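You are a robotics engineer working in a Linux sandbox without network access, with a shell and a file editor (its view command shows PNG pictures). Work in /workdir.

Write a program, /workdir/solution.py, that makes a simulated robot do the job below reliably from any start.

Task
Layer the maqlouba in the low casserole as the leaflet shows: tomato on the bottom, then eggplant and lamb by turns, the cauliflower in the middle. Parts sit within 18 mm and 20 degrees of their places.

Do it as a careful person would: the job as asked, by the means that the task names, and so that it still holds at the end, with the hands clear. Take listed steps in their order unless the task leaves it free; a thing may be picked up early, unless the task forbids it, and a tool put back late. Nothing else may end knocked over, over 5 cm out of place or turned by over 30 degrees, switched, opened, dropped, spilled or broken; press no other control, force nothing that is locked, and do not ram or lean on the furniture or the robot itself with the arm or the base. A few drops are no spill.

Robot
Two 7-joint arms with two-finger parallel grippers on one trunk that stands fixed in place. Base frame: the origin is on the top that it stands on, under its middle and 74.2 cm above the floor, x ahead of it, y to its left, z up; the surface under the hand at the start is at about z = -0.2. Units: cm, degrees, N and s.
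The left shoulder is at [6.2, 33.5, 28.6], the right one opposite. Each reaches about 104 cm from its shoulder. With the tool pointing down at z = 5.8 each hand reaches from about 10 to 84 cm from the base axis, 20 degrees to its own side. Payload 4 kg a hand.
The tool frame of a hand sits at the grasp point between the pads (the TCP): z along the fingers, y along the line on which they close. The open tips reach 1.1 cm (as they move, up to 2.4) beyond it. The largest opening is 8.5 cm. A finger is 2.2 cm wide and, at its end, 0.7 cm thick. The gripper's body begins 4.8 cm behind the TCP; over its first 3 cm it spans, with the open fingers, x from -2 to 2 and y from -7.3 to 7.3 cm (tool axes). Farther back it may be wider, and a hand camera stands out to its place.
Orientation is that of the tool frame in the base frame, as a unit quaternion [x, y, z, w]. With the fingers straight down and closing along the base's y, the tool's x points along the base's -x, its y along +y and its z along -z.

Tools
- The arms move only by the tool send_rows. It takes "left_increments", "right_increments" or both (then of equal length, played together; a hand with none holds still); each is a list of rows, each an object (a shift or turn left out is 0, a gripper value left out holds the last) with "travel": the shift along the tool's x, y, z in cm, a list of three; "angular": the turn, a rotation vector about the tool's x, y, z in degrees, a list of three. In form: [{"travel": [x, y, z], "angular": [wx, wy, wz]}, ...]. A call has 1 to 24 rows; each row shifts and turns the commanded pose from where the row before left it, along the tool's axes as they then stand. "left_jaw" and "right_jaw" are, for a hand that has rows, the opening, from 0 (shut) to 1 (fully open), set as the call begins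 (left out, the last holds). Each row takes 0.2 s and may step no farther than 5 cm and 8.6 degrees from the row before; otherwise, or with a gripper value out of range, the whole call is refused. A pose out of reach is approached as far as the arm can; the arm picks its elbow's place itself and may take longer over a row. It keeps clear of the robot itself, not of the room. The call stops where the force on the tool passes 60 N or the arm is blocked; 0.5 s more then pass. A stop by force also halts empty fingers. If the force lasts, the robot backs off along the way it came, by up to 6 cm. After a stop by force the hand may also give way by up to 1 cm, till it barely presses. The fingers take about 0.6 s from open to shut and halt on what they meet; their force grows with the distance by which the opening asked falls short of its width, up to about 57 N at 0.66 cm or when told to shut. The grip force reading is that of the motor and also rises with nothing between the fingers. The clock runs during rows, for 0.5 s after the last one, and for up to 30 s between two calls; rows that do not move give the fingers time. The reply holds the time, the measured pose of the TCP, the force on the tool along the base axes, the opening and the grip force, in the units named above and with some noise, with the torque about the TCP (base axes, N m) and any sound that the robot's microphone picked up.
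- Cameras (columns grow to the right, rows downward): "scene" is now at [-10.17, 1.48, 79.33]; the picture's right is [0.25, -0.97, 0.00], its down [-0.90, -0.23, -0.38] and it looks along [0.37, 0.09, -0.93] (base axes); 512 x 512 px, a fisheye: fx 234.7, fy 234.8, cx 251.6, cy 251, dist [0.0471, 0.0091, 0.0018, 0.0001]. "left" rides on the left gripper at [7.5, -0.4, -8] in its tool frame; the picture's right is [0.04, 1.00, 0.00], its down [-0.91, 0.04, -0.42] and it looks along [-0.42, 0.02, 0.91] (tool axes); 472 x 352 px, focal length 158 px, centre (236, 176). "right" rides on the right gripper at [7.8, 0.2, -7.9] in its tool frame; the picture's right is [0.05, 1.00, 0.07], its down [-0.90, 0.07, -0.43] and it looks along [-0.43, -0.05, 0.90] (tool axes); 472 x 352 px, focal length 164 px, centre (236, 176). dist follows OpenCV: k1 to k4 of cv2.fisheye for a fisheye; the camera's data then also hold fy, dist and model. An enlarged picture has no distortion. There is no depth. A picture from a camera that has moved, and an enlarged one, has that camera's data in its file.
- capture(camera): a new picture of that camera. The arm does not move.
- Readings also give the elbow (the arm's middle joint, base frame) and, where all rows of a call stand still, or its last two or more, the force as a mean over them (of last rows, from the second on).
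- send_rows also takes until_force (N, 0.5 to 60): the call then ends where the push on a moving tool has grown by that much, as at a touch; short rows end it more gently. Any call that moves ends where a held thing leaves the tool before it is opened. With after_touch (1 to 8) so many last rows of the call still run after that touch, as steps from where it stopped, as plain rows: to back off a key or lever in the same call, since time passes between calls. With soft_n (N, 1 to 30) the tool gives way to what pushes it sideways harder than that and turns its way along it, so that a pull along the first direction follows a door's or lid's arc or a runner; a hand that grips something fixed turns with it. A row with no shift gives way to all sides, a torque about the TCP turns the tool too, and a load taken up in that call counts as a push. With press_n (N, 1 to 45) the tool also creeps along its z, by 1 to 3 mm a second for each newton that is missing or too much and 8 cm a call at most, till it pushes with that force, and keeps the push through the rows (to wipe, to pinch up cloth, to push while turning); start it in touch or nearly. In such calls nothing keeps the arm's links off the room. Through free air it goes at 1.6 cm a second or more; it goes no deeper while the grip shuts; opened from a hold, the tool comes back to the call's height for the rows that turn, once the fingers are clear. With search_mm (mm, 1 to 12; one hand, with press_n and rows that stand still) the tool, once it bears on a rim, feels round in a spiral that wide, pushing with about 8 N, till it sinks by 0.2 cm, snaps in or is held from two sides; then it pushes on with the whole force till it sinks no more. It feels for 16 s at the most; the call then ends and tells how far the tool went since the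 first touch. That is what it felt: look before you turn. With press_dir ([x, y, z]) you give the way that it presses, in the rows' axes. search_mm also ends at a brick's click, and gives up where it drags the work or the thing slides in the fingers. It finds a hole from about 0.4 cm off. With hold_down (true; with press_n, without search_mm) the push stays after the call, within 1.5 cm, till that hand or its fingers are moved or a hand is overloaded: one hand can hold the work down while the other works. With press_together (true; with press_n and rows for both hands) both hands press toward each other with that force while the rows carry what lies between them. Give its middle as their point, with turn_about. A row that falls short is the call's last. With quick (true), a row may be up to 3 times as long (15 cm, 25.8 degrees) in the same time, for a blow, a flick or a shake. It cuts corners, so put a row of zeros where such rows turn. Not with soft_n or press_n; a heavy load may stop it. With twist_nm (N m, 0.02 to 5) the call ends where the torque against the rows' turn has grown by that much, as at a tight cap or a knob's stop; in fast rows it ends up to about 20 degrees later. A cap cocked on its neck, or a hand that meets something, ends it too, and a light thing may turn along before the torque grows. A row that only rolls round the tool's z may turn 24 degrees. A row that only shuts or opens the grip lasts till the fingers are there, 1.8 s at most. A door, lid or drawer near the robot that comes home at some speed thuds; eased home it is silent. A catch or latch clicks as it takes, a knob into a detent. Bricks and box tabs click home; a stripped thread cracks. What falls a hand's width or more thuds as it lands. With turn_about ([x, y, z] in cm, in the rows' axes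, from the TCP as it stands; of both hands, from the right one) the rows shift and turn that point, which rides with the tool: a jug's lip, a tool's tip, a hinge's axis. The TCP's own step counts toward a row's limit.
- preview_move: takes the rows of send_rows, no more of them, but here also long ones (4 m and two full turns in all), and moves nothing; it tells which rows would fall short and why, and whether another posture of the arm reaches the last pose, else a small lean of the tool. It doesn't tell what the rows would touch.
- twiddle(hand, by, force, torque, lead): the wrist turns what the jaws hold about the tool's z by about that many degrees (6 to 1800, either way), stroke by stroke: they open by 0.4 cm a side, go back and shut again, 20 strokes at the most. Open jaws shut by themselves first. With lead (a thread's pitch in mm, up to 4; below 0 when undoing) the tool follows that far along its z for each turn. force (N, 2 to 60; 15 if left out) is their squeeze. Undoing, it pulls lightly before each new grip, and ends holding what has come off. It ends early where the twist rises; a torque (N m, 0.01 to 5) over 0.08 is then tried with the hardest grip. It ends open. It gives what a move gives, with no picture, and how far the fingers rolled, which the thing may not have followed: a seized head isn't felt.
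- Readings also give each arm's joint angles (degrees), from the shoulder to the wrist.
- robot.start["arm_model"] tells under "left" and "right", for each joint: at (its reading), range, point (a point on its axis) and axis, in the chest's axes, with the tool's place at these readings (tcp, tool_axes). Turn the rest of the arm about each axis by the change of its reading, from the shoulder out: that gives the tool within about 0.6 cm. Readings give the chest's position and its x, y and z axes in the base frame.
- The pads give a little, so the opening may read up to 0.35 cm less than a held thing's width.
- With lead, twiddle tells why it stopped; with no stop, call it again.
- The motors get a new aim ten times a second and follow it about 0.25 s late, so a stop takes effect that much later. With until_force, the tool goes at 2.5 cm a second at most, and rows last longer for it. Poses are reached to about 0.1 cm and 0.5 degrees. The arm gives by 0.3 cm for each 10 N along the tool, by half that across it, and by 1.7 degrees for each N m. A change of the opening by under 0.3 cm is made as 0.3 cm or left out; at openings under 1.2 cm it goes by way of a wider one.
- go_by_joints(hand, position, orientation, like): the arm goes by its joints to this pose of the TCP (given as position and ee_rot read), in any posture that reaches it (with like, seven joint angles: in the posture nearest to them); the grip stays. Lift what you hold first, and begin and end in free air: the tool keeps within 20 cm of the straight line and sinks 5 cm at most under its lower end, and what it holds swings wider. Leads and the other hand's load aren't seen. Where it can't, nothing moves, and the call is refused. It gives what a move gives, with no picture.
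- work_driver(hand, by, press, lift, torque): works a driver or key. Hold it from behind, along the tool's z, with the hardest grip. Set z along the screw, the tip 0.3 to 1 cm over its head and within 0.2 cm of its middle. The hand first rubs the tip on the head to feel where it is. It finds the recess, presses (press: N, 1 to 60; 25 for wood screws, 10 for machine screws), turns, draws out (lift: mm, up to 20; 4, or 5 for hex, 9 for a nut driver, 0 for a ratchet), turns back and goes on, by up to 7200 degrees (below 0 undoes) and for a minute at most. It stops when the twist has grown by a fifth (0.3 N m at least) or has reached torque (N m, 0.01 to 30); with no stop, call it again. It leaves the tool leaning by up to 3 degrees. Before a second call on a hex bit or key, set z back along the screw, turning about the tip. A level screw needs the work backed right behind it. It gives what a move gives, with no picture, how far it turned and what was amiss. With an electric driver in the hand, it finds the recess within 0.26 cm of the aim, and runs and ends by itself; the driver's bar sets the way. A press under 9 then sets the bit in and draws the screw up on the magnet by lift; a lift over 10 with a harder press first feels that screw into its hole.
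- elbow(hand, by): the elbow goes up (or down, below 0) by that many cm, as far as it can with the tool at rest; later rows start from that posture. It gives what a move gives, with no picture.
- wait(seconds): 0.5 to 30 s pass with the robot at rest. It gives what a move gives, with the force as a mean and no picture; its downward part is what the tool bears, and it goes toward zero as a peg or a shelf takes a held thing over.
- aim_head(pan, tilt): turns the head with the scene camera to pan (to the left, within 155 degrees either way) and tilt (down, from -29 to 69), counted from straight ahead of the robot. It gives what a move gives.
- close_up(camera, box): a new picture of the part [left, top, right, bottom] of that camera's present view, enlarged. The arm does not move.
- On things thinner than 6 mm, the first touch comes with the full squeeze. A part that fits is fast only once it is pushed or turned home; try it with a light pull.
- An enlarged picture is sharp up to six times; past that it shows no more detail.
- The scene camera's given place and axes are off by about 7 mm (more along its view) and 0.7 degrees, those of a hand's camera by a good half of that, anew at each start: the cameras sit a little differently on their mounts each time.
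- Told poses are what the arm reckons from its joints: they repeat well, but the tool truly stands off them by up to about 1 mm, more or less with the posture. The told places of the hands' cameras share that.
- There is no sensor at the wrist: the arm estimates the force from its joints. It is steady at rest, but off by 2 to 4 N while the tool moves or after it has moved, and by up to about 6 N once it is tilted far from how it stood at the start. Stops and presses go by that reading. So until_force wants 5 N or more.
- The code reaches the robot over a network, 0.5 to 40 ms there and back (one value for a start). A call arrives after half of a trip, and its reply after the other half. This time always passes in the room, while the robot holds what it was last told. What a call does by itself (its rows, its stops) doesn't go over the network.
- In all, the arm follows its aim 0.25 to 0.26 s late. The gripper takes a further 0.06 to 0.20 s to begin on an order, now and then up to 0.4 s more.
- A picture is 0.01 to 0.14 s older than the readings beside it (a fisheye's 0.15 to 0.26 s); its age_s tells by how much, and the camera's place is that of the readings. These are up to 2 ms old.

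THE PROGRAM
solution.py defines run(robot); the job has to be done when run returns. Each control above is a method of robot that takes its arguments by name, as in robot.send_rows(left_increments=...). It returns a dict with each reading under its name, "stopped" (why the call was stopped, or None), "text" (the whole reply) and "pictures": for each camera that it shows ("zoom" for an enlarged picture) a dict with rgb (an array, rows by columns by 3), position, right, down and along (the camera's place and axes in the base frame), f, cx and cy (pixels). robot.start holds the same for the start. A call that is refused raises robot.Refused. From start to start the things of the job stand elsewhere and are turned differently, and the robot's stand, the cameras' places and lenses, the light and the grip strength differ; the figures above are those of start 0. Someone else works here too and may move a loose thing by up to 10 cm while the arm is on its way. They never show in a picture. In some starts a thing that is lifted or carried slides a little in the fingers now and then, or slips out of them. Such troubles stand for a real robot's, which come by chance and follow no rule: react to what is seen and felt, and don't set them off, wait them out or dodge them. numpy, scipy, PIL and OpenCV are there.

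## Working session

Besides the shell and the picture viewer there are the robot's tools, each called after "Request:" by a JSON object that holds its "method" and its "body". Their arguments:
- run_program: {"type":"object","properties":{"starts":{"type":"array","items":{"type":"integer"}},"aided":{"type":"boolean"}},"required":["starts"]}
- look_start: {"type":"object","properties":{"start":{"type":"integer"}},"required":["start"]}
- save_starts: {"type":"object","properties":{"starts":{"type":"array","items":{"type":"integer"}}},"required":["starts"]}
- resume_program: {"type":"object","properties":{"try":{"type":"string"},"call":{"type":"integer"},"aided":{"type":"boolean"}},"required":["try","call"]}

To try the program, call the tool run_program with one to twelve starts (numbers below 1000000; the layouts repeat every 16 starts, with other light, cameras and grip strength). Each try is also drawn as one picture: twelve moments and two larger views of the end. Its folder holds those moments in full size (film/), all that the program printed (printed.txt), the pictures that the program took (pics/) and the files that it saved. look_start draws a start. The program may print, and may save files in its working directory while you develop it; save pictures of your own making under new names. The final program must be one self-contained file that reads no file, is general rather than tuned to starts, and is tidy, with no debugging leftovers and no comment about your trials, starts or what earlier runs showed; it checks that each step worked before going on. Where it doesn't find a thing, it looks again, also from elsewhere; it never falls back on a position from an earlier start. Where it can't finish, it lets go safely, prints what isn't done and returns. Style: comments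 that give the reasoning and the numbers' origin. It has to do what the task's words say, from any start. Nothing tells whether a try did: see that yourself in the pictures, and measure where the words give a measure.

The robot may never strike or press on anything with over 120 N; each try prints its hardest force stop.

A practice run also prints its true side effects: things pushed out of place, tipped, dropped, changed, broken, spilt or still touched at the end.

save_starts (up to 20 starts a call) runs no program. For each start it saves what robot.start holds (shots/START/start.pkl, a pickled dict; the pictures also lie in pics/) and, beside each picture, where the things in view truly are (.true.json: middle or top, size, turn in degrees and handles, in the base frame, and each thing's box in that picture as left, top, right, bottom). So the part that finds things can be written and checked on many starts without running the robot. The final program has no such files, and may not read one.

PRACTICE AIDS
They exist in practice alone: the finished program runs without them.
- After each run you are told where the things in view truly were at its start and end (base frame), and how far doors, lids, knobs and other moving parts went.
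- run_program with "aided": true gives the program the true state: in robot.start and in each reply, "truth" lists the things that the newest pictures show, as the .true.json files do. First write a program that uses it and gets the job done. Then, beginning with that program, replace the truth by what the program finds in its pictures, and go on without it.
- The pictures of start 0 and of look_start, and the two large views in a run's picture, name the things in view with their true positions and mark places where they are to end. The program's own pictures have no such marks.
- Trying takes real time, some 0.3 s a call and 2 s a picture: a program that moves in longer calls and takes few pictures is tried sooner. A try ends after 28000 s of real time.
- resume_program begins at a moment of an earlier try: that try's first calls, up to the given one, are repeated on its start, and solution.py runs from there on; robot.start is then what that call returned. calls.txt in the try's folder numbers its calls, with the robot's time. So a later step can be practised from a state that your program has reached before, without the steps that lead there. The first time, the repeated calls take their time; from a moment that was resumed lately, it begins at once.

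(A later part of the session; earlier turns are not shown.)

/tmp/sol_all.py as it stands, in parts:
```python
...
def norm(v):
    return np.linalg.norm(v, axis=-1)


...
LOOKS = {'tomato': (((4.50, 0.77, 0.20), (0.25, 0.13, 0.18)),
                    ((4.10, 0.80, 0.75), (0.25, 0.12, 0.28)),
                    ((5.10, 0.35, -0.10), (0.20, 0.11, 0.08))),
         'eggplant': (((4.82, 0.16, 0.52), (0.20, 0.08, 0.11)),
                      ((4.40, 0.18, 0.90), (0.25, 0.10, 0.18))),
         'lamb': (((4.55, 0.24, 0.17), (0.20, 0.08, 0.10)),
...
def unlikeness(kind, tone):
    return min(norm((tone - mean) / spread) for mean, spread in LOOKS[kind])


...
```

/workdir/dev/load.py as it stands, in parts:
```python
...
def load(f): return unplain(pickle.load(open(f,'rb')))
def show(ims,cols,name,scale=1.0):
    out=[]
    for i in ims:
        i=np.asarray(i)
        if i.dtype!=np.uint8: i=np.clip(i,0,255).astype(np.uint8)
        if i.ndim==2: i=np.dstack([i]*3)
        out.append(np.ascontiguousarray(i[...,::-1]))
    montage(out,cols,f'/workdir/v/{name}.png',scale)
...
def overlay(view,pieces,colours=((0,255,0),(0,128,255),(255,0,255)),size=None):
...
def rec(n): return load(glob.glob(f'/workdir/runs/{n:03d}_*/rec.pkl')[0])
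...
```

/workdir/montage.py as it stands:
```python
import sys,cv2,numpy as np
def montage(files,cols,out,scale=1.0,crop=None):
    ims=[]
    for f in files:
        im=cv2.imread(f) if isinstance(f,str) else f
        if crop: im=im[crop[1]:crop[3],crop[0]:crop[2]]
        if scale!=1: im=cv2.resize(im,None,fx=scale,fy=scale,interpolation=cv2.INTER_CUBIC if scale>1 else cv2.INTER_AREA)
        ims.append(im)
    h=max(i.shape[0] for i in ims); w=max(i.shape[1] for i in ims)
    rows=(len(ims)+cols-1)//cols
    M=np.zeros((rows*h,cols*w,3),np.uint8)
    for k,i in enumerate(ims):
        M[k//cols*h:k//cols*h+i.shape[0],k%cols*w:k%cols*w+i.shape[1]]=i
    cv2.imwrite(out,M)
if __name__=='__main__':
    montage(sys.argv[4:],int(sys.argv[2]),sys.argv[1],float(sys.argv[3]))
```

Request:
{"method": "run_program", "body": {"starts": [103,108,109,110,111,112], "aided": true}}

```text
start 103: the program ran to its end; ended at 1561 s after 909 calls; force stops 0; side effects: none; picture: runs/043_start103/film.png
truly, at the start (base frame, cm): low casserole middle [30.4, -10.1, 3.5], turned -75.0 degrees; tomato slice middle [18.6, -32.1, 0.6], turned -91.0 degrees; tomato slice middle [15.7, 19.4, 1.1], turned -133.0 degrees; tomato slice middle [4.4, -48.7, -0.2], turned -44.0 degrees; tomato slice middle [26.3, -41.1, 1.0], turned 100.0 degrees; tomato slice middle [28.5, -60.8, -0.2], turned -93.0 degrees; tomato slice middle [54.1, -41.8, -0.2], turned -116.0 degrees; tomato slice middle [42.4, -50.4, 1.0], turned -23.0 degrees; eggplant slice middle [7.0, 21.5, -0.1], turned -42.0 degrees; lamb chunk middle [41.6, 22.6, 0.8], turned 101.0 degrees; eggplant slice middle [43.7, -39.0, 1.2], turned 180.0 degrees; lamb chunk middle [15.3, 9.3, 2.1], turned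 -49.0 degrees; eggplant slice middle [38.9, 10.6, 1.2], turned -19.0 degrees; lamb chunk middle [28.3, 23.5, 2.1], turned -41.0 degrees; cauliflower floret middle [8.8, 6.6, 0.8], turned 52.0 degrees; leaflet middle [58.2, -8.6, 12.4], turned -83.0 degrees
truly, at the end (base frame, cm): low casserole middle [30.9, -9.6, 3.5], turned -74.0 degrees; tomato slice middle [35.4, -5.7, 0.3], turned -47.0 degrees; tomato slice middle [28.9, -2.9, 0.3], turned -176.0 degrees; tomato slice middle [37.8, -11.5, 0.3], turned -116.0 degrees; tomato slice middle [23.9, -7.9, 0.3], turned 100.0 degrees; tomato slice middle [26.1, -14.6, 0.3], turned -116.0 degrees; tomato slice middle [32.8, -16.5, 0.3], turned -86.0 degrees; tomato slice middle [30.9, -9.7, 0.3], turned -23.0 degrees; eggplant slice middle [29.2, -16.2, 1.7], turned 64.0 degrees; lamb chunk middle [39.8, 2.1, 1.4], turned -114.0 degrees; eggplant slice middle [41.5, 22.6, 0.6], turned -144.0 degrees; lamb chunk middle [43.2, 10.5, 1.1], turned -107.0 degrees; eggplant slice middle [26.0, -5.1, 1.7], turned -20.0 degrees; lamb chunk middle [28.3, 23.5, 2.1], turned -41.0 degrees; cauliflower floret middle [8.8, 6.6, 0.8], turned 52.0 degrees; white cutting board middle [33.4, -39.1, -0.2], turned -87.0 degrees

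start 108: the program ran to its end; ended at 1173 s after 698 calls; force stops 0; side effects: eggplant slice0 was dropped, not set down; picture: runs/043_start108/film.png
truly, at the start (base frame, cm): low casserole middle [31.9, 0.2, 3.9], turned -81.0 degrees; tomato slice middle [56.8, -27.5, 0.4], turned 54.0 degrees; tomato slice middle [31.7, -47.3, 0.4], turned 164.0 degrees; tomato slice middle [23.2, -37.1, 1.6], turned -104.0 degrees; tomato slice middle [28.2, 17.1, 1.6], turned -148.0 degrees; tomato slice middle [43.0, -41.4, 1.6], turned -85.0 degrees; tomato slice middle [40.3, -25.1, 1.6], turned -72.0 degrees; tomato slice middle [21.6, -29.1, 1.3], turned 15.0 degrees; eggplant slice middle [55.2, 29.6, 0.5], turned -168.0 degrees; lamb chunk middle [24.6, 37.1, 1.3], turned 1.0 degrees; eggplant slice middle [35.0, 26.3, 1.8], turned 150.0 degrees; lamb chunk middle [13.1, 14.5, 1.3], turned -159.0 degrees; eggplant slice middle [33.7, -19.3, 1.8], turned 103.0 degrees; lamb chunk middle [26.3, 29.7, 2.6], turned 142.0 degrees; cauliflower floret middle [15.3, 32.8, 1.4], turned -118.0 degrees; leaflet middle [60.2, 2.8, 13.0], turned -83.0 degrees
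truly, at the end (base frame, cm): low casserole middle [31.9, 0.2, 3.9], turned -81.0 degrees; tomato slice middle [38.3, -2.3, 0.9], turned 77.0 degrees; tomato slice middle [33.3, -6.6, 0.9], turned -157.0 degrees; tomato slice middle [25.6, 2.7, 0.9], turned -65.0 degrees; tomato slice middle [30.9, 7.1, 0.9], turned -169.0 degrees; tomato slice middle [26.5, -4.1, 0.9], turned -76.0 degrees; tomato slice middle [31.8, 0.2, 0.9], turned -78.0 degrees; tomato slice middle [37.4, 4.2, 0.9], turned -174.0 degrees; eggplant slice middle [48.1, 20.0, 2.4], turned 98.0 degrees; lamb chunk middle [24.6, 37.1, 1.3], turned 1.0 degrees; eggplant slice middle [27.9, 5.3, 2.2], turned 173.0 degrees; lamb chunk middle [13.1, 14.5, 1.3], turned -159.0 degrees; eggplant slice middle [29.6, -5.8, 2.2], turned 96.0 degrees; lamb chunk middle [26.3, 29.7, 2.6], turned 142.0 degrees; cauliflower floret middle [15.3, 32.8, 1.4], turned -118.0 degrees; white cutting board middle [35.3, -29.1, 0.4], turned -93.0 degrees

start 109: the program ran to its end; ended at 1163 s after 732 calls; force stops 0; side effects: none; picture: runs/043_start109/film.png
truly, at the start (base frame, cm): low casserole middle [32.3, -15.1, 3.1], turned -79.0 degrees; tomato slice middle [23.1, -41.7, 1.0], turned -76.0 degrees; tomato slice middle [32.1, -42.2, 1.0], turned 34.0 degrees; tomato slice middle [10.1, -23.1, -0.3], turned 2.0 degrees; tomato slice middle [40.9, -39.9, 1.0], turned -85.0 degrees; tomato slice middle [33.2, -52.6, 1.0], turned 8.0 degrees; eggplant slice middle [16.3, 11.9, -0.1], turned 157.0 degrees; lamb chunk middle [35.9, 1.7, 1.9], turned 107.0 degrees; eggplant slice middle [27.3, 15.3, 1.1], turned -37.0 degrees; lamb chunk middle [26.6, 4.6, 1.9], turned -15.0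 degrees; eggplant slice middle [38.7, 22.6, -0.1], turned -83.0 degrees; lamb chunk middle [11.3, -5.6, 0.7], turned 88.0 degrees; cauliflower floret middle [48.4, 14.0, 0.7], turned -129.0 degrees; leaflet middle [60.2, -15.4, 12.4], turned -92.0 degrees; white cutting board middle [32.6, -48.6, -0.2], turned -92.0 degrees; small serving board middle [32.6, 8.0, -0.2], turned -92.0 degrees
truly, at the end (base frame, cm): low casserole middle [32.2, -15.1, 3.1], turned -78.0 degrees; tomato slice middle [25.8, -12.9, 0.2], turned -79.0 degrees; tomato slice middle [38.6, -17.3, 0.2], turned -20.0 degrees; tomato slice middle [26.8, -19.7, 0.2], turned 27.0 degrees; tomato slice middle [31.0, -8.6, 0.2], turned 32.0 degrees; tomato slice middle [36.9, -10.9, 0.2], turned -31.0 degrees; tomato slice middle [32.3, -15.1, 0.2], turned -88.0 degrees; tomato slice middle [33.6, -21.6, 0.2], turned 49.0 degrees; eggplant slice middle [27.9, -10.4, 1.5], turned 139.0 degrees; lamb chunk middle [26.2, -16.4, 2.3], turned 101.0 degrees; eggplant slice middle [38.6, -13.8, 1.5], turned -100.0 degrees; lamb chunk middle [34.1, -9.7, 2.3], turned -22.0 degrees; eggplant slice middle [30.3, -20.9, 1.5], turned 141.0 degrees; lamb chunk middle [36.3, -19.4, 2.3], turned 41.0 degrees; cauliflower floret middle [32.2, -14.9, 2.3], turned 151.0 degrees; white cutting board middle [32.6, -48.6, -0.2], turned -92.0 degrees

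start 110: the program ran to its end; ended at 1283 s after 770 calls; force stops 0; side effects: none; picture: runs/043_start110/film.png
truly, at the start (base frame, cm): low casserole middle [37.5, 8.4, 4.1], turned -93.0 degrees; tomato slice middle [39.6, 38.3, 1.6], turned 45.0 degrees; tomato slice middle [14.6, -12.8, 0.4], turned 79.0 degrees; tomato slice middle [16.4, -36.7, 0.4], turned -120.0 degrees; tomato slice middle [28.0, -14.6, 1.6], turned -81.0 degrees; tomato slice middle [32.2, -32.1, 1.6], turned 161.0 degrees; tomato slice middle [44.8, -14.0, 1.6], turned -72.0 degrees; tomato slice middle [48.8, -27.3, 1.6], turned 91.0 degrees; eggplant slice middle [49.7, 45.4, 0.6], turned 81.0 degrees; lamb chunk middle [19.7, 39.9, 1.4], turned -118.0 degrees; eggplant slice middle [18.4, 32.0, 0.6], turned -15.0 degrees; lamb chunk middle [56.3, 38.9, 1.4], turned -85.0 degrees; eggplant slice middle [39.3, -24.7, 1.7], turned 104.0 degrees; lamb chunk middle [37.3, 44.8, 1.4], turned 179.0 degrees; cauliflower floret middle [27.1, 46.3, 1.5], turned -3.0 degrees; leaflet middle [64.7, 7.4, 13.0], turned -93.0 degrees
truly, at the end (base frame, cm): low casserole middle [37.5, 8.4, 4.1], turned -93.0 degrees; tomato slice middle [37.8, 15.5, 0.9], turned 26.0 degrees; tomato slice middle [31.5, 12.2, 0.9], turned -13.0 degrees; tomato slice middle [44.0, 11.7, 0.9], turned 58.0 degrees; tomato slice middle [43.7, 4.5, 0.9], turned -84.0 degrees; tomato slice middle [31.2, 5.2, 0.9], turned 173.0 degrees; tomato slice middle [37.5, 8.4, 0.9], turned -75.0 degrees; tomato slice middle [37.1, 1.3, 0.9], turned 89.0 degrees; eggplant slice middle [33.9, 2.9, 2.4], turned 48.0 degrees; lamb chunk middle [30.6, 8.8, 3.2], turned -92.0 degrees; eggplant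 slice middle [34.0, 14.5, 2.4], turned -46.0 degrees; lamb chunk middle [40.9, 13.8, 3.2], turned -33.0 degrees; eggplant slice middle [44.3, 7.9, 2.4], turned 85.0 degrees; lamb chunk middle [40.0, 3.1, 3.2], turned 27.0 degrees; cauliflower floret middle [37.1, 8.0, 3.3], turned -8.0 degrees; white cutting board middle [35.7, -21.1, 0.4], turned -97.0 degrees

start 111: the program ran to its end; ended at 1693 s after 1025 calls; force stops 0; side effects: none; picture: runs/043_start111/film.png
truly, at the start (base frame, cm): low casserole middle [32.9, 0.8, 3.9], turned -80.0 degrees; tomato slice middle [25.5, -28.1, 1.6], turned -148.0 degrees; tomato slice middle [16.4, -33.8, 0.4], turned -95.0 degrees; tomato slice middle [29.0, 32.9, 1.6], turned -58.0 degrees; tomato slice middle [6.4, -14.4, 0.4], turned 129.0 degrees; tomato slice middle [36.4, -47.0, 0.4], turned -93.0 degrees; tomato slice middle [22.4, 29.9, 1.6], turned 57.0 degrees; tomato slice middle [45.2, -34.5, 1.6], turned 9.0 degrees; eggplant slice middle [35.9, -22.8, 1.7], turned -104.0 degrees; lamb chunk middle [30.7, 21.7, 2.6], turned 4.0 degrees; eggplant slice middle [39.1, 21.0, 1.7], turned 55.0 degrees; lamb chunk middle [46.9, 20.2, 2.6], turned -152.0 degrees; eggplant slice middle [45.6, -25.1, 1.7], turned -124.0 degrees; lamb chunk middle [15.9, 18.4, 1.3], turned 70.0 degrees; cauliflower floret middle [51.2, 33.1, 1.4], turned -71.0 degrees; small serving board middle [34.3, 26.7, 0.4], turned -78.0 degrees
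truly, at the end (base frame, cm): low casserole middle [32.9, 0.8, 3.9], turned -80.0 degrees; tomato slice middle [27.5, -3.8, 0.9], turned -138.0 degrees; tomato slice middle [39.8, -1.6, 0.9], turned 63.0 degrees; tomato slice middle [31.7, 7.7, 0.9], turned -91.0 degrees; tomato slice middle [26.1, 3.3, 0.9], turned 91.0 degrees; tomato slice middle [34.2, -5.9, 0.9], turned -100.0 degrees; tomato slice middle [38.4, 5.4, 0.9], turned -36.0 degrees; tomato slice middle [32.9, 0.8, 0.9], turned 2.0 degrees; eggplant slice middle [39.1, 1.9, 2.3], turned -109.0 degrees; lamb chunk middle [36.7, -3.6, 3.1], turned 41.0 degrees; eggplant slice middle [30.5, -5.1, 2.3], turned 36.0 degrees; lamb chunk middle [34.9, 6.1, 3.1], turned 160.0 degrees; eggplant slice middle [28.5, 5.9, 2.3], turned -174.0 degrees; lamb chunk middle [27.3, 0.0, 3.1], turned 101.0 degrees; cauliflower floret middle [50.6, 10.8, 1.7], turned 30.0 degrees; small serving board middle [34.3, 26.7, 0.4], turned -78.0 degrees

start 112: the program ran to its end; ended at 1485 s after 903 calls; force stops 0; side effects: none; picture: runs/043_start112/film.png
truly, at the start (base frame, cm): low casserole middle [34.5, -5.5, 4.0], turned -87.0 degrees; tomato slice middle [59.4, -31.8, 0.4], turned -49.0 degrees; tomato slice middle [21.8, -42.0, 1.5], turned 49.0 degrees; tomato slice middle [40.8, -44.1, 1.5], turned -97.0 degrees; tomato slice middle [10.0, 2.0, 0.4], turned -76.0 degrees; tomato slice middle [28.9, -27.7, 1.5], turned 124.0 degrees; tomato slice middle [41.2, -32.0, 1.5], turned 76.0 degrees; tomato slice middle [20.5, -28.2, 1.5], turned -12.0 degrees; eggplant slice middle [16.3, 30.4, 0.5], turned 168.0 degrees; lamb chunk middle [18.8, 15.4, 2.6], turned -10.0 degrees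; eggplant slice middle [34.3, 21.8, 1.8], turned -114.0 degrees; lamb chunk middle [24.5, 17.6, 2.6], turned -149.0 degrees; eggplant slice middle [43.8, 31.8, 1.7], turned -156.0 degrees; lamb chunk middle [29.2, 34.1, 1.4], turned -47.0 degrees; cauliflower floret middle [41.8, 14.8, 2.7], turned 30.0 degrees; leaflet middle [61.4, -4.2, 13.0], turned -87.0 degrees
truly, at the end (base frame, cm): low casserole middle [34.5, -5.5, 4.0], turned -87.0 degrees; tomato slice middle [33.9, 1.5, 0.9], turned -33.0 degrees; tomato slice middle [28.5, -9.4, 0.9], turned 82.0 degrees; tomato slice middle [34.4, -5.6, 0.9], turned -95.0 degrees; tomato slice middle [28.1, -2.3, 0.9], turned -88.0 degrees; tomato slice middle [34.9, -12.4, 0.9], turned 172.0 degrees; tomato slice middle [40.7, -8.6, 0.9], turned 79.0 degrees; tomato slice middle [40.4, -1.7, 0.9], turned 142.0 degrees; eggplant slice middle [30.7, 0.0, 2.3], turned 141.0 degrees; lamb chunk middle [28.6, -5.6, 3.1], turned 91.0 degrees; eggplant slice middle [40.8, -5.2, 2.3], turned -66.0 degrees; lamb chunk middle [37.2, -0.1, 3.1], turned 151.0 degrees; eggplant slice middle [31.4, -11.3, 2.3], turned -32.0 degrees; lamb chunk middle [37.5, -10.2, 3.1], turned 30.0 degrees; cauliflower floret middle [34.0, -5.4, 3.3], turned 96.0 degrees; white cutting board middle [32.0, -38.5, 0.3], turned -91.0 degrees
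```

```bash
cd /workdir && cat > dev/tl.sh <<'E'
#!/bin/bash
# tl.sh run start pattern n : the log from the pattern on, shortened
awk "/$3/{f=1} f" /workdir/runs/0$1_start$2/log.txt | grep -v "jaws\|  near\|locate_pot False" | sed -E 's/ +/ /g; s/\[ /[/g; s/ \]/]/g; s/ j\[[^]]*\]//; s/ [tel]0\.[0-9]\/[0-9]+ / /g; s/ [tel]0\.[0-9]\/[0-9]+ / /g; s/Trying again: /~/; s/([0-9]\.[0-9])[0-9]([] ])/\1\2/g; s/ ledge//; s/ held\[[^]]*\]//; s/ d\[[^]]*\] r\[[^]]*\]//' | cut -c1-140 | head -$4
E
chmod +x dev/tl.sh; sed -i 's/s\/(\[0-9\]\\.\[0-9\])\[0-9\](\[\] \])\/\\1\\2\/g/s\/([[ -][0-9]+\\.[0-9])[0-9]\/\\1\/g/' dev/tl.sh; dev/tl.sh 43 108 "DROP egg" 24; echo; dev/tl.sh 43 103 "DROP lamb" 60
```

```text
DROP eggplant [51.9 20.3 33.]
 hand eggp [39.2 1.1 13.] t2 s0.16 err [-8.8 -18.8 10.6] T48 w0.56 F0.1
 in lay_down left 52
~the eggplant isn't in the fingers.
 review 2 t0.3/82 MISSING | toma [37.3 4.1 0.9] t0 s0.76 err [-0.0 -0.0 0.0] T0
 review 3 t0.3/78 MISSING | toma [37.3 4.1 0.9] t0 s0.79 err [-0.0 -0.0 0.0] T0
565s inspect right eggp [34.2 -19.6 1.9] 2 -> eggp [33.7 -19.2 1.9] t1 s0.75 err [0.0 0.0 0.1] T0
 grasp c0.00 w5.8 o7.6 lean1 dir-10
 hand eggp [33.6 -19.1 12.4] t1 s0.75 err [0.0 0.1 0.2] T0 w-0.0 F1.6
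 release c0.26 [29.6 -5.8 3.6] lean0
 hand eggp [29.6 -5.7 12.3] t0 s0.62 err [0.0 0.0 0.2] T1 w-0.0 F1.2
 release c0.00 [29.6 -5.8 3.6] lean0
 review 2 t0.4/49 e0.2/69 | eggp [29.6 -5.8 2.4] t0 s0.69 err [0.0 -0.0 0.2] T0
609s inspect left eggp [35.7 26.7 1.9] 2 -> eggp [35. 26.3 1.9] t0 s0.78 err [0. 0.0 0.1] T0
 grasp c0.02 w5.8 o7.6 lean0 dir-180
 hand eggp [35.0 26.3 12.3] t1 s0.86 err [-0.0 -0.0 0.1] T0 w-0.0 F1.1
 release c0.47 [27.9 5.1 3.6] lean1
 hand eggp [27.8 5.1 12.3] t0 s0.84 err [-0.0 -0.0 0.1] T1 w-0.0 F0.6
 release c0.02 [27.9 5.1 3.6] lean1
 review 2 t0.3/54 e0.2/68 | eggp [27.9 5.2 2.3] t0 s0.77 err [0.0 -0.0 0.1] T0
654s inspect left eggp [48.5 20.6 1.9] 2 -> lamb [47.9 20.4 0.8] t0 s0.36 err [21.6 -9.3 -1.8] T0
661s inspect left caul [16.3 33.1 1.9] 2 -> caul [15.3 32.7 1.5] t0 s0.53 err [0.0 -0.0 0.1] T0
stock Leaflet(foot=array([49.5, 0.8, -0.1]), backward=np.int64(10)) [-48.4 42.0] c(15,33)46 l(24,37)43 l(27,30)43 l(13,15)43 l(44,4)25 l(17,
~no more eggplant was in sight.

DROP lamb [38.0 4.7 13.3]
 hand lamb [24.3 -11.8 11.8] t0 s0.09 err [-15.5 -13.9 10.4] T102 w0.51 F0.0
 in lay_down left 86
~the lamb isn't in the fingers.
 review 2 t0.2/48 e0.2/70 MISSING | eggp [28.8 -16.5 1.8] t0 s0.59 err [0.1 0.1 0.1] T0
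 review 3 t0.2/48 e0.2/68 MISSING | eggp [28.8 -16.5 1.8] t0 s0.64 err [0.1 0.1 0.1] T0
850s inspect left lamb [15.6 9.5 1.2] 2 -> lamb [15.4 9.2 2.1] t0 s0.58 err [0.0 -0.0 0.0] T0
 grasp c0.14 w4.0 o5.8 lean7 dir-139
 hand lamb [15.6 9.2 11.9] t3 s0.39 err [0.0 -0.0 0.0] T0 w-0.1 F2.0
 release c0.97 [32.1 -4.6 3.9] lean10
 hand lamb [31.2 -4.3 12.6] t0 s0.17 err [-4.3 -2.7 10.7] T82 w-0.2 F0.0
 in lay_down left 93
~the lamb isn't in the fingers.
 review 2 t0.2/51 e0.2/70 l4.3/50! | lamb [35.5 -1.6 2.0] t83 s0.50 err [-0.0 -0.0 0.1] T82
 review 3 t0.1/52 e0.1/65 l4.5/51! | lamb [35.6 -1.5 1.8] t82 s0.51 err [0.0 0.0 -0.0] T82
 grasp c4.66 w4.3 o5.2 lean33 dir154
 touched, left 4.0 [-0.6 0.7 0.1]
 in pick left 97
~a finger met something beside the lamb.
 review 2 t0.4/48 e0.3/74 l5.0/34! | lamb [36.0 -1.0 2.0] t69 s0.34 err [0.3 0.2 0.1] T82
 locate_pot True Pot(rim=array([30.7, -9.7, 7.8]), scale=np.float64(1.0206781186718208), far_handle=np.float64(15.75))
 review 2 t0.2/43 e0.2/57 l4.2/41! MISSING MISSING | lamb [35.7 -1.3 1.7] t111 s0.41 err [0.0 -0.0 -0.1] T82
 review 3 e0.2/68 l4.3/42! MISSING MISSING MISSING MISSING | lamb [35.8 -1.3 1.9] t109 s0.42 err [0.1 -0.0 0.0] T82
 grasp c4.08 w4.3 o6.1 lean39 dir154
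 touched, left 4.3 [-1.5 -1. 0.2]
 in pick right 102
~a finger met something beside the lamb.
 review 2 e0.3/76 l4.2/50! | lamb [35.6 -1.2 1.9] t81 s0.50 err [-0.0 -0.0 0.0] T82
 review 3 e0.3/74 l4.2/46! | lamb [35.7 -1.3 1.9] t85 s0.46 err [0. -0.1 0.0] T82
 grasp c3.71 w4.3 o6.1 lean25 dir-29
 touched, left 4.2 [-1.9 -1.9 0.]
 in pick right 106
~a finger met something beside the lamb.
 review 2 e0.1/74 l4.5/53! | lamb [35.8 -1.1 1.7] t99 s0.53 err [-0.0 -0.1 -0.1] T82
 review 3 e0.1/71 l4.5/49! | lamb [35.9 -1.1 1.7] t99 s0.49 err [0. -0.1 -0.1] T82
 grasp c6.10 w4.3 o6.1 lean35 dir-33
 hand lamb [36.8 -1.7 11.8] t99 s0.63 err [0.1 -0.1 -0.1] T82 w-0.1 F2.7
 release c7.06 [39.3 12.0 3.7] lean56
 hand lamb [38.7 9.9 12.4] t9 s0.51 err [-0.2 -0.2 0.0] T172 w-0.1 F1.8
 release c6.73 [39.5 12.6 4.1] lean56
stock Leaflet(foot=array([48.8, -9.6, -0.6]), backward=np.int64(6)) [-48.9 54.0] c(9,6)43 l(43,10)40 l(29,24)39 l(25,-67)25 l(15,-9)24 l(43,
~no more tomato was in sight.
 review 2 e0.2/69 t0.3/46! | toma [37.9 -11.5 0.3] t0 s0.46 err [0.1 0. 0.0] T0
 locate_pot True Pot(rim=array([30.9, -9.4, 7.8]), scale=np.float64(1.0206781186718208), far_handle=np.float64(16.5))
 review 2 e0.2/71 t0.4/47! | toma [37.9 -11.4 0.4] t0 s0.47 err [0.1 0.0 0.1] T0
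 review 3 e0.2/69 MISSING | eggp [29.2 -16.1 1.7] t0 s0.60 err [0.0 0.0 0.0] T0
1230s inspect left lamb [43.1 10.2 1.2] 2 -> lamb [43.2 10.5 0.9] t86 s0.50 err [0.0 0.0 -0.1] T88
1241s inspect left caul [9. 6.3 1.2] 2 -> caul [8.8 6.6 0.8] t0 s0.56 err [0.0 0.0 0.0] T0
1248s inspect left lamb [28.6 23.5 1.2] 2 -> lamb [28.2 23.5 2.1] t0 s0.61 err [-0.0 0.0 0.0] T0
1257s inspect left lamb [39.9 2.6 1.2] 2 -> lamb [39.9 2.1 1.3] t101 s0.45 err [0.1 0.0 -0.0] T102
~no more tomato was in sight.
 review 2 e0.2/70 t0.3/48! | toma [37.9 -11.4 0.4] t0 s0.48 err [0.1 0.0 0.1] T0
 review 3 e0.2/67 t0.3/46! | toma [37.9 -11.4 0.4] t0 s0.46 err [0.1 0.0 0.1] T0
 grasp c0.00 w6.1 o7.9 lean0 dir-80
 hand eggp [37.4 -8.1 12.1] t0 s0.70 err [0.2 0.1 0.0] T180 w-0.0 F1.7
 release c6.08 [41.4 22.6 1.5] lean0
 hand eggp [41.7 22.5 12.2] t0 s0.78 err [0.0 0.0 0.1] T180 w-0.0 F1.4
 release c5.56 [41.3 22.7 1.4] lean0
 grasp c0.00 w5.6 o7.4 lean0 dir-110
 STOP stopped in row 3 (left hand): the held thing left the tool; the comman [(5.19, 0.0)]
```

```bash
cd /workdir && dev/tl.sh 43 111 "DROP caul" 30; ls runs/043_start108/film
```

```text
DROP cauliflower [48.0 20.0 13.7]
 hand caul [33.0 0.9 12.7] t0 s0.27 err [-17.5 -9.8 11.0] T96 w0.54 F0.1
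 in lay_down left 121
~the cauliflower isn't in the fingers.
 review 2 t0.2/35 e0.3/75 t0.2/22 MISSING | toma [34.1 -5.8 0.9] t1 s0.26 err [-0.0 0.0 0.0] T0
 review 3 t0.1/26 e0.2/69 l0.2/43 MISSING | toma [27.4 -3.7 1.0] t0 s0.28 err [-0.0 0.0 0.1] T0
1258s inspect left caul [43.1 8.5 1.9] 2 -> None
1266s inspect left caul [50.5 10.3 1.9] 2 -> lamb [50.8 11.0 0.1] t167 s0.32 err [15.9 4.9 -2.9] T0
1274s inspect left caul [9.1 21.4 1.9] 2 -> None
1286s inspect left lamb [46.1 -0.7 1.9] 2 -> None
stock Leaflet(foot=array([53.2, 0.9, 0.0]), backward=np.int64(2)) [-48.2 37.9] l(51,10)26 l(17,4)26 l(19,-1)24 l(9,-33)23 l(19,-39)23 l(-3,-
~no more cauliflower was in sight.
 review 2 t0.1/24 e0.2/67 l0.1/40 MISSING | toma [27.4 -3.7 1.0] t0 s0.27 err [-0.0 0.0 0.1] T0
 review 3 t0.1/24 e0.2/67 l0.2/47 MISSING | toma [27.4 -3.7 1.0] t0 s0.28 err [-0.0 0.0 0.1] T0
1335s inspect left lamb [50.6 10.5 1.9] 2 -> lamb [50.7 10.5 1.4] t87 s0.34 err [15.8 4.4 -1.6] T0
1349s inspect left lamb [17.4 4.4 1.9] 2 -> None
~no more cauliflower was in sight.
 review 2 t0.1/29 e0.2/65 l0.2/47 MISSING | toma [27.4 -3.7 1.0] t0 s0.28 err [-0.0 0.0 0.1] T0
 review 3 t0.1/28 e0.2/64 l0.2/48 MISSING | toma [27.4 -3.7 1.0] t0 s0.28 err [-0.0 0.0 0.1] T0
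1452s inspect left caul [18.8 -3.6 1.9] 2 -> None
1457s inspect left lamb [17.3 1.4 1.9] 2 -> None
1465s inspect left lamb [45.4 -2.3 1.9] 2 -> None
1475s inspect right lamb [19.3 -38.7 1.9] 2 -> None
1484s inspect right lamb [14.5 -37.4 1.9] 2 -> None
1490s inspect right lamb [18.0 -34.6 1.9] 2 -> None
stock Leaflet(foot=array([53.2, 0.9, 0.0]), backward=np.int64(2)) [-48.2 37.9] l(51,9)26 l(17,4)24 l(19,-1)23 l(9,-34)23 e(26,-54)22 l(19,-3
~no more cauliflower was in sight.
 review 2 t0.3/30 e0.3/72 t0.3/22 MISSING | toma [27.4 -3.7 1.0] t0 s0.28 err [-0.0 0.0 0.1] T0
 review 3 t0.1/22 e0.2/64 l0.2/51 MISSING | toma [27.4 -3.7 1.0] t0 s0.28 err [-0.0 0.0 0.1] T0
1541s inspect right lamb [17.4 4.4 1.9] 2 -> None
00_0s.png
01_37s.png
02_82s.png
03_148s.png
04_211s.png
05_295s.png
06_412s.png
07_574s.png
08_715s.png
09_878s.png
10_1031s.png
11_1173s.png
```

```bash
cd /workdir && python - <<'E'
import sys; sys.path.insert(0,'dev')
from load import *
ims=[]
for s,pt in ((108,(48,20)),(111,(50.5,10.5))):
    R=load(f'runs/043_start{s}/rec.pkl')
    r=[r for r in R if r[0]=='inspect' and norm(r[1][1].centre[:2]-pt)<2][0]
    for v in r[1][0][:2]: ims.append(overlay(v,[r[1][2]],size=400))
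    print(r[1][2].tone,{k:round(unlikeness(k,r[1][2].tone),1) for k in LOOKS})
R=load('runs/043_start103/rec.pkl')
r=[r for r in R[:97] if r[0]=='review'][-1]; ims.append(overlay(r[1][1][0],[r[1][3][0][-1]],size=400))
r=[r for r in R[:97] if r[0]=='near'][-1]; ims.append(overlay(r[1][0][0],[],size=400))
show(ims,3,'a')
E
```

```text
[4.67 0.2  0.51] {'tomato': np.float64(4.8), 'eggplant': np.float64(0.9), 'lamb': np.float64(3.5), 'cauliflower': np.float64(6.9)}
[4.38 0.1  0.2 ] {'tomato': np.float64(5.2), 'eggplant': np.float64(3.7), 'lamb': np.float64(2.0), 'cauliflower': np.float64(5.1)}
```

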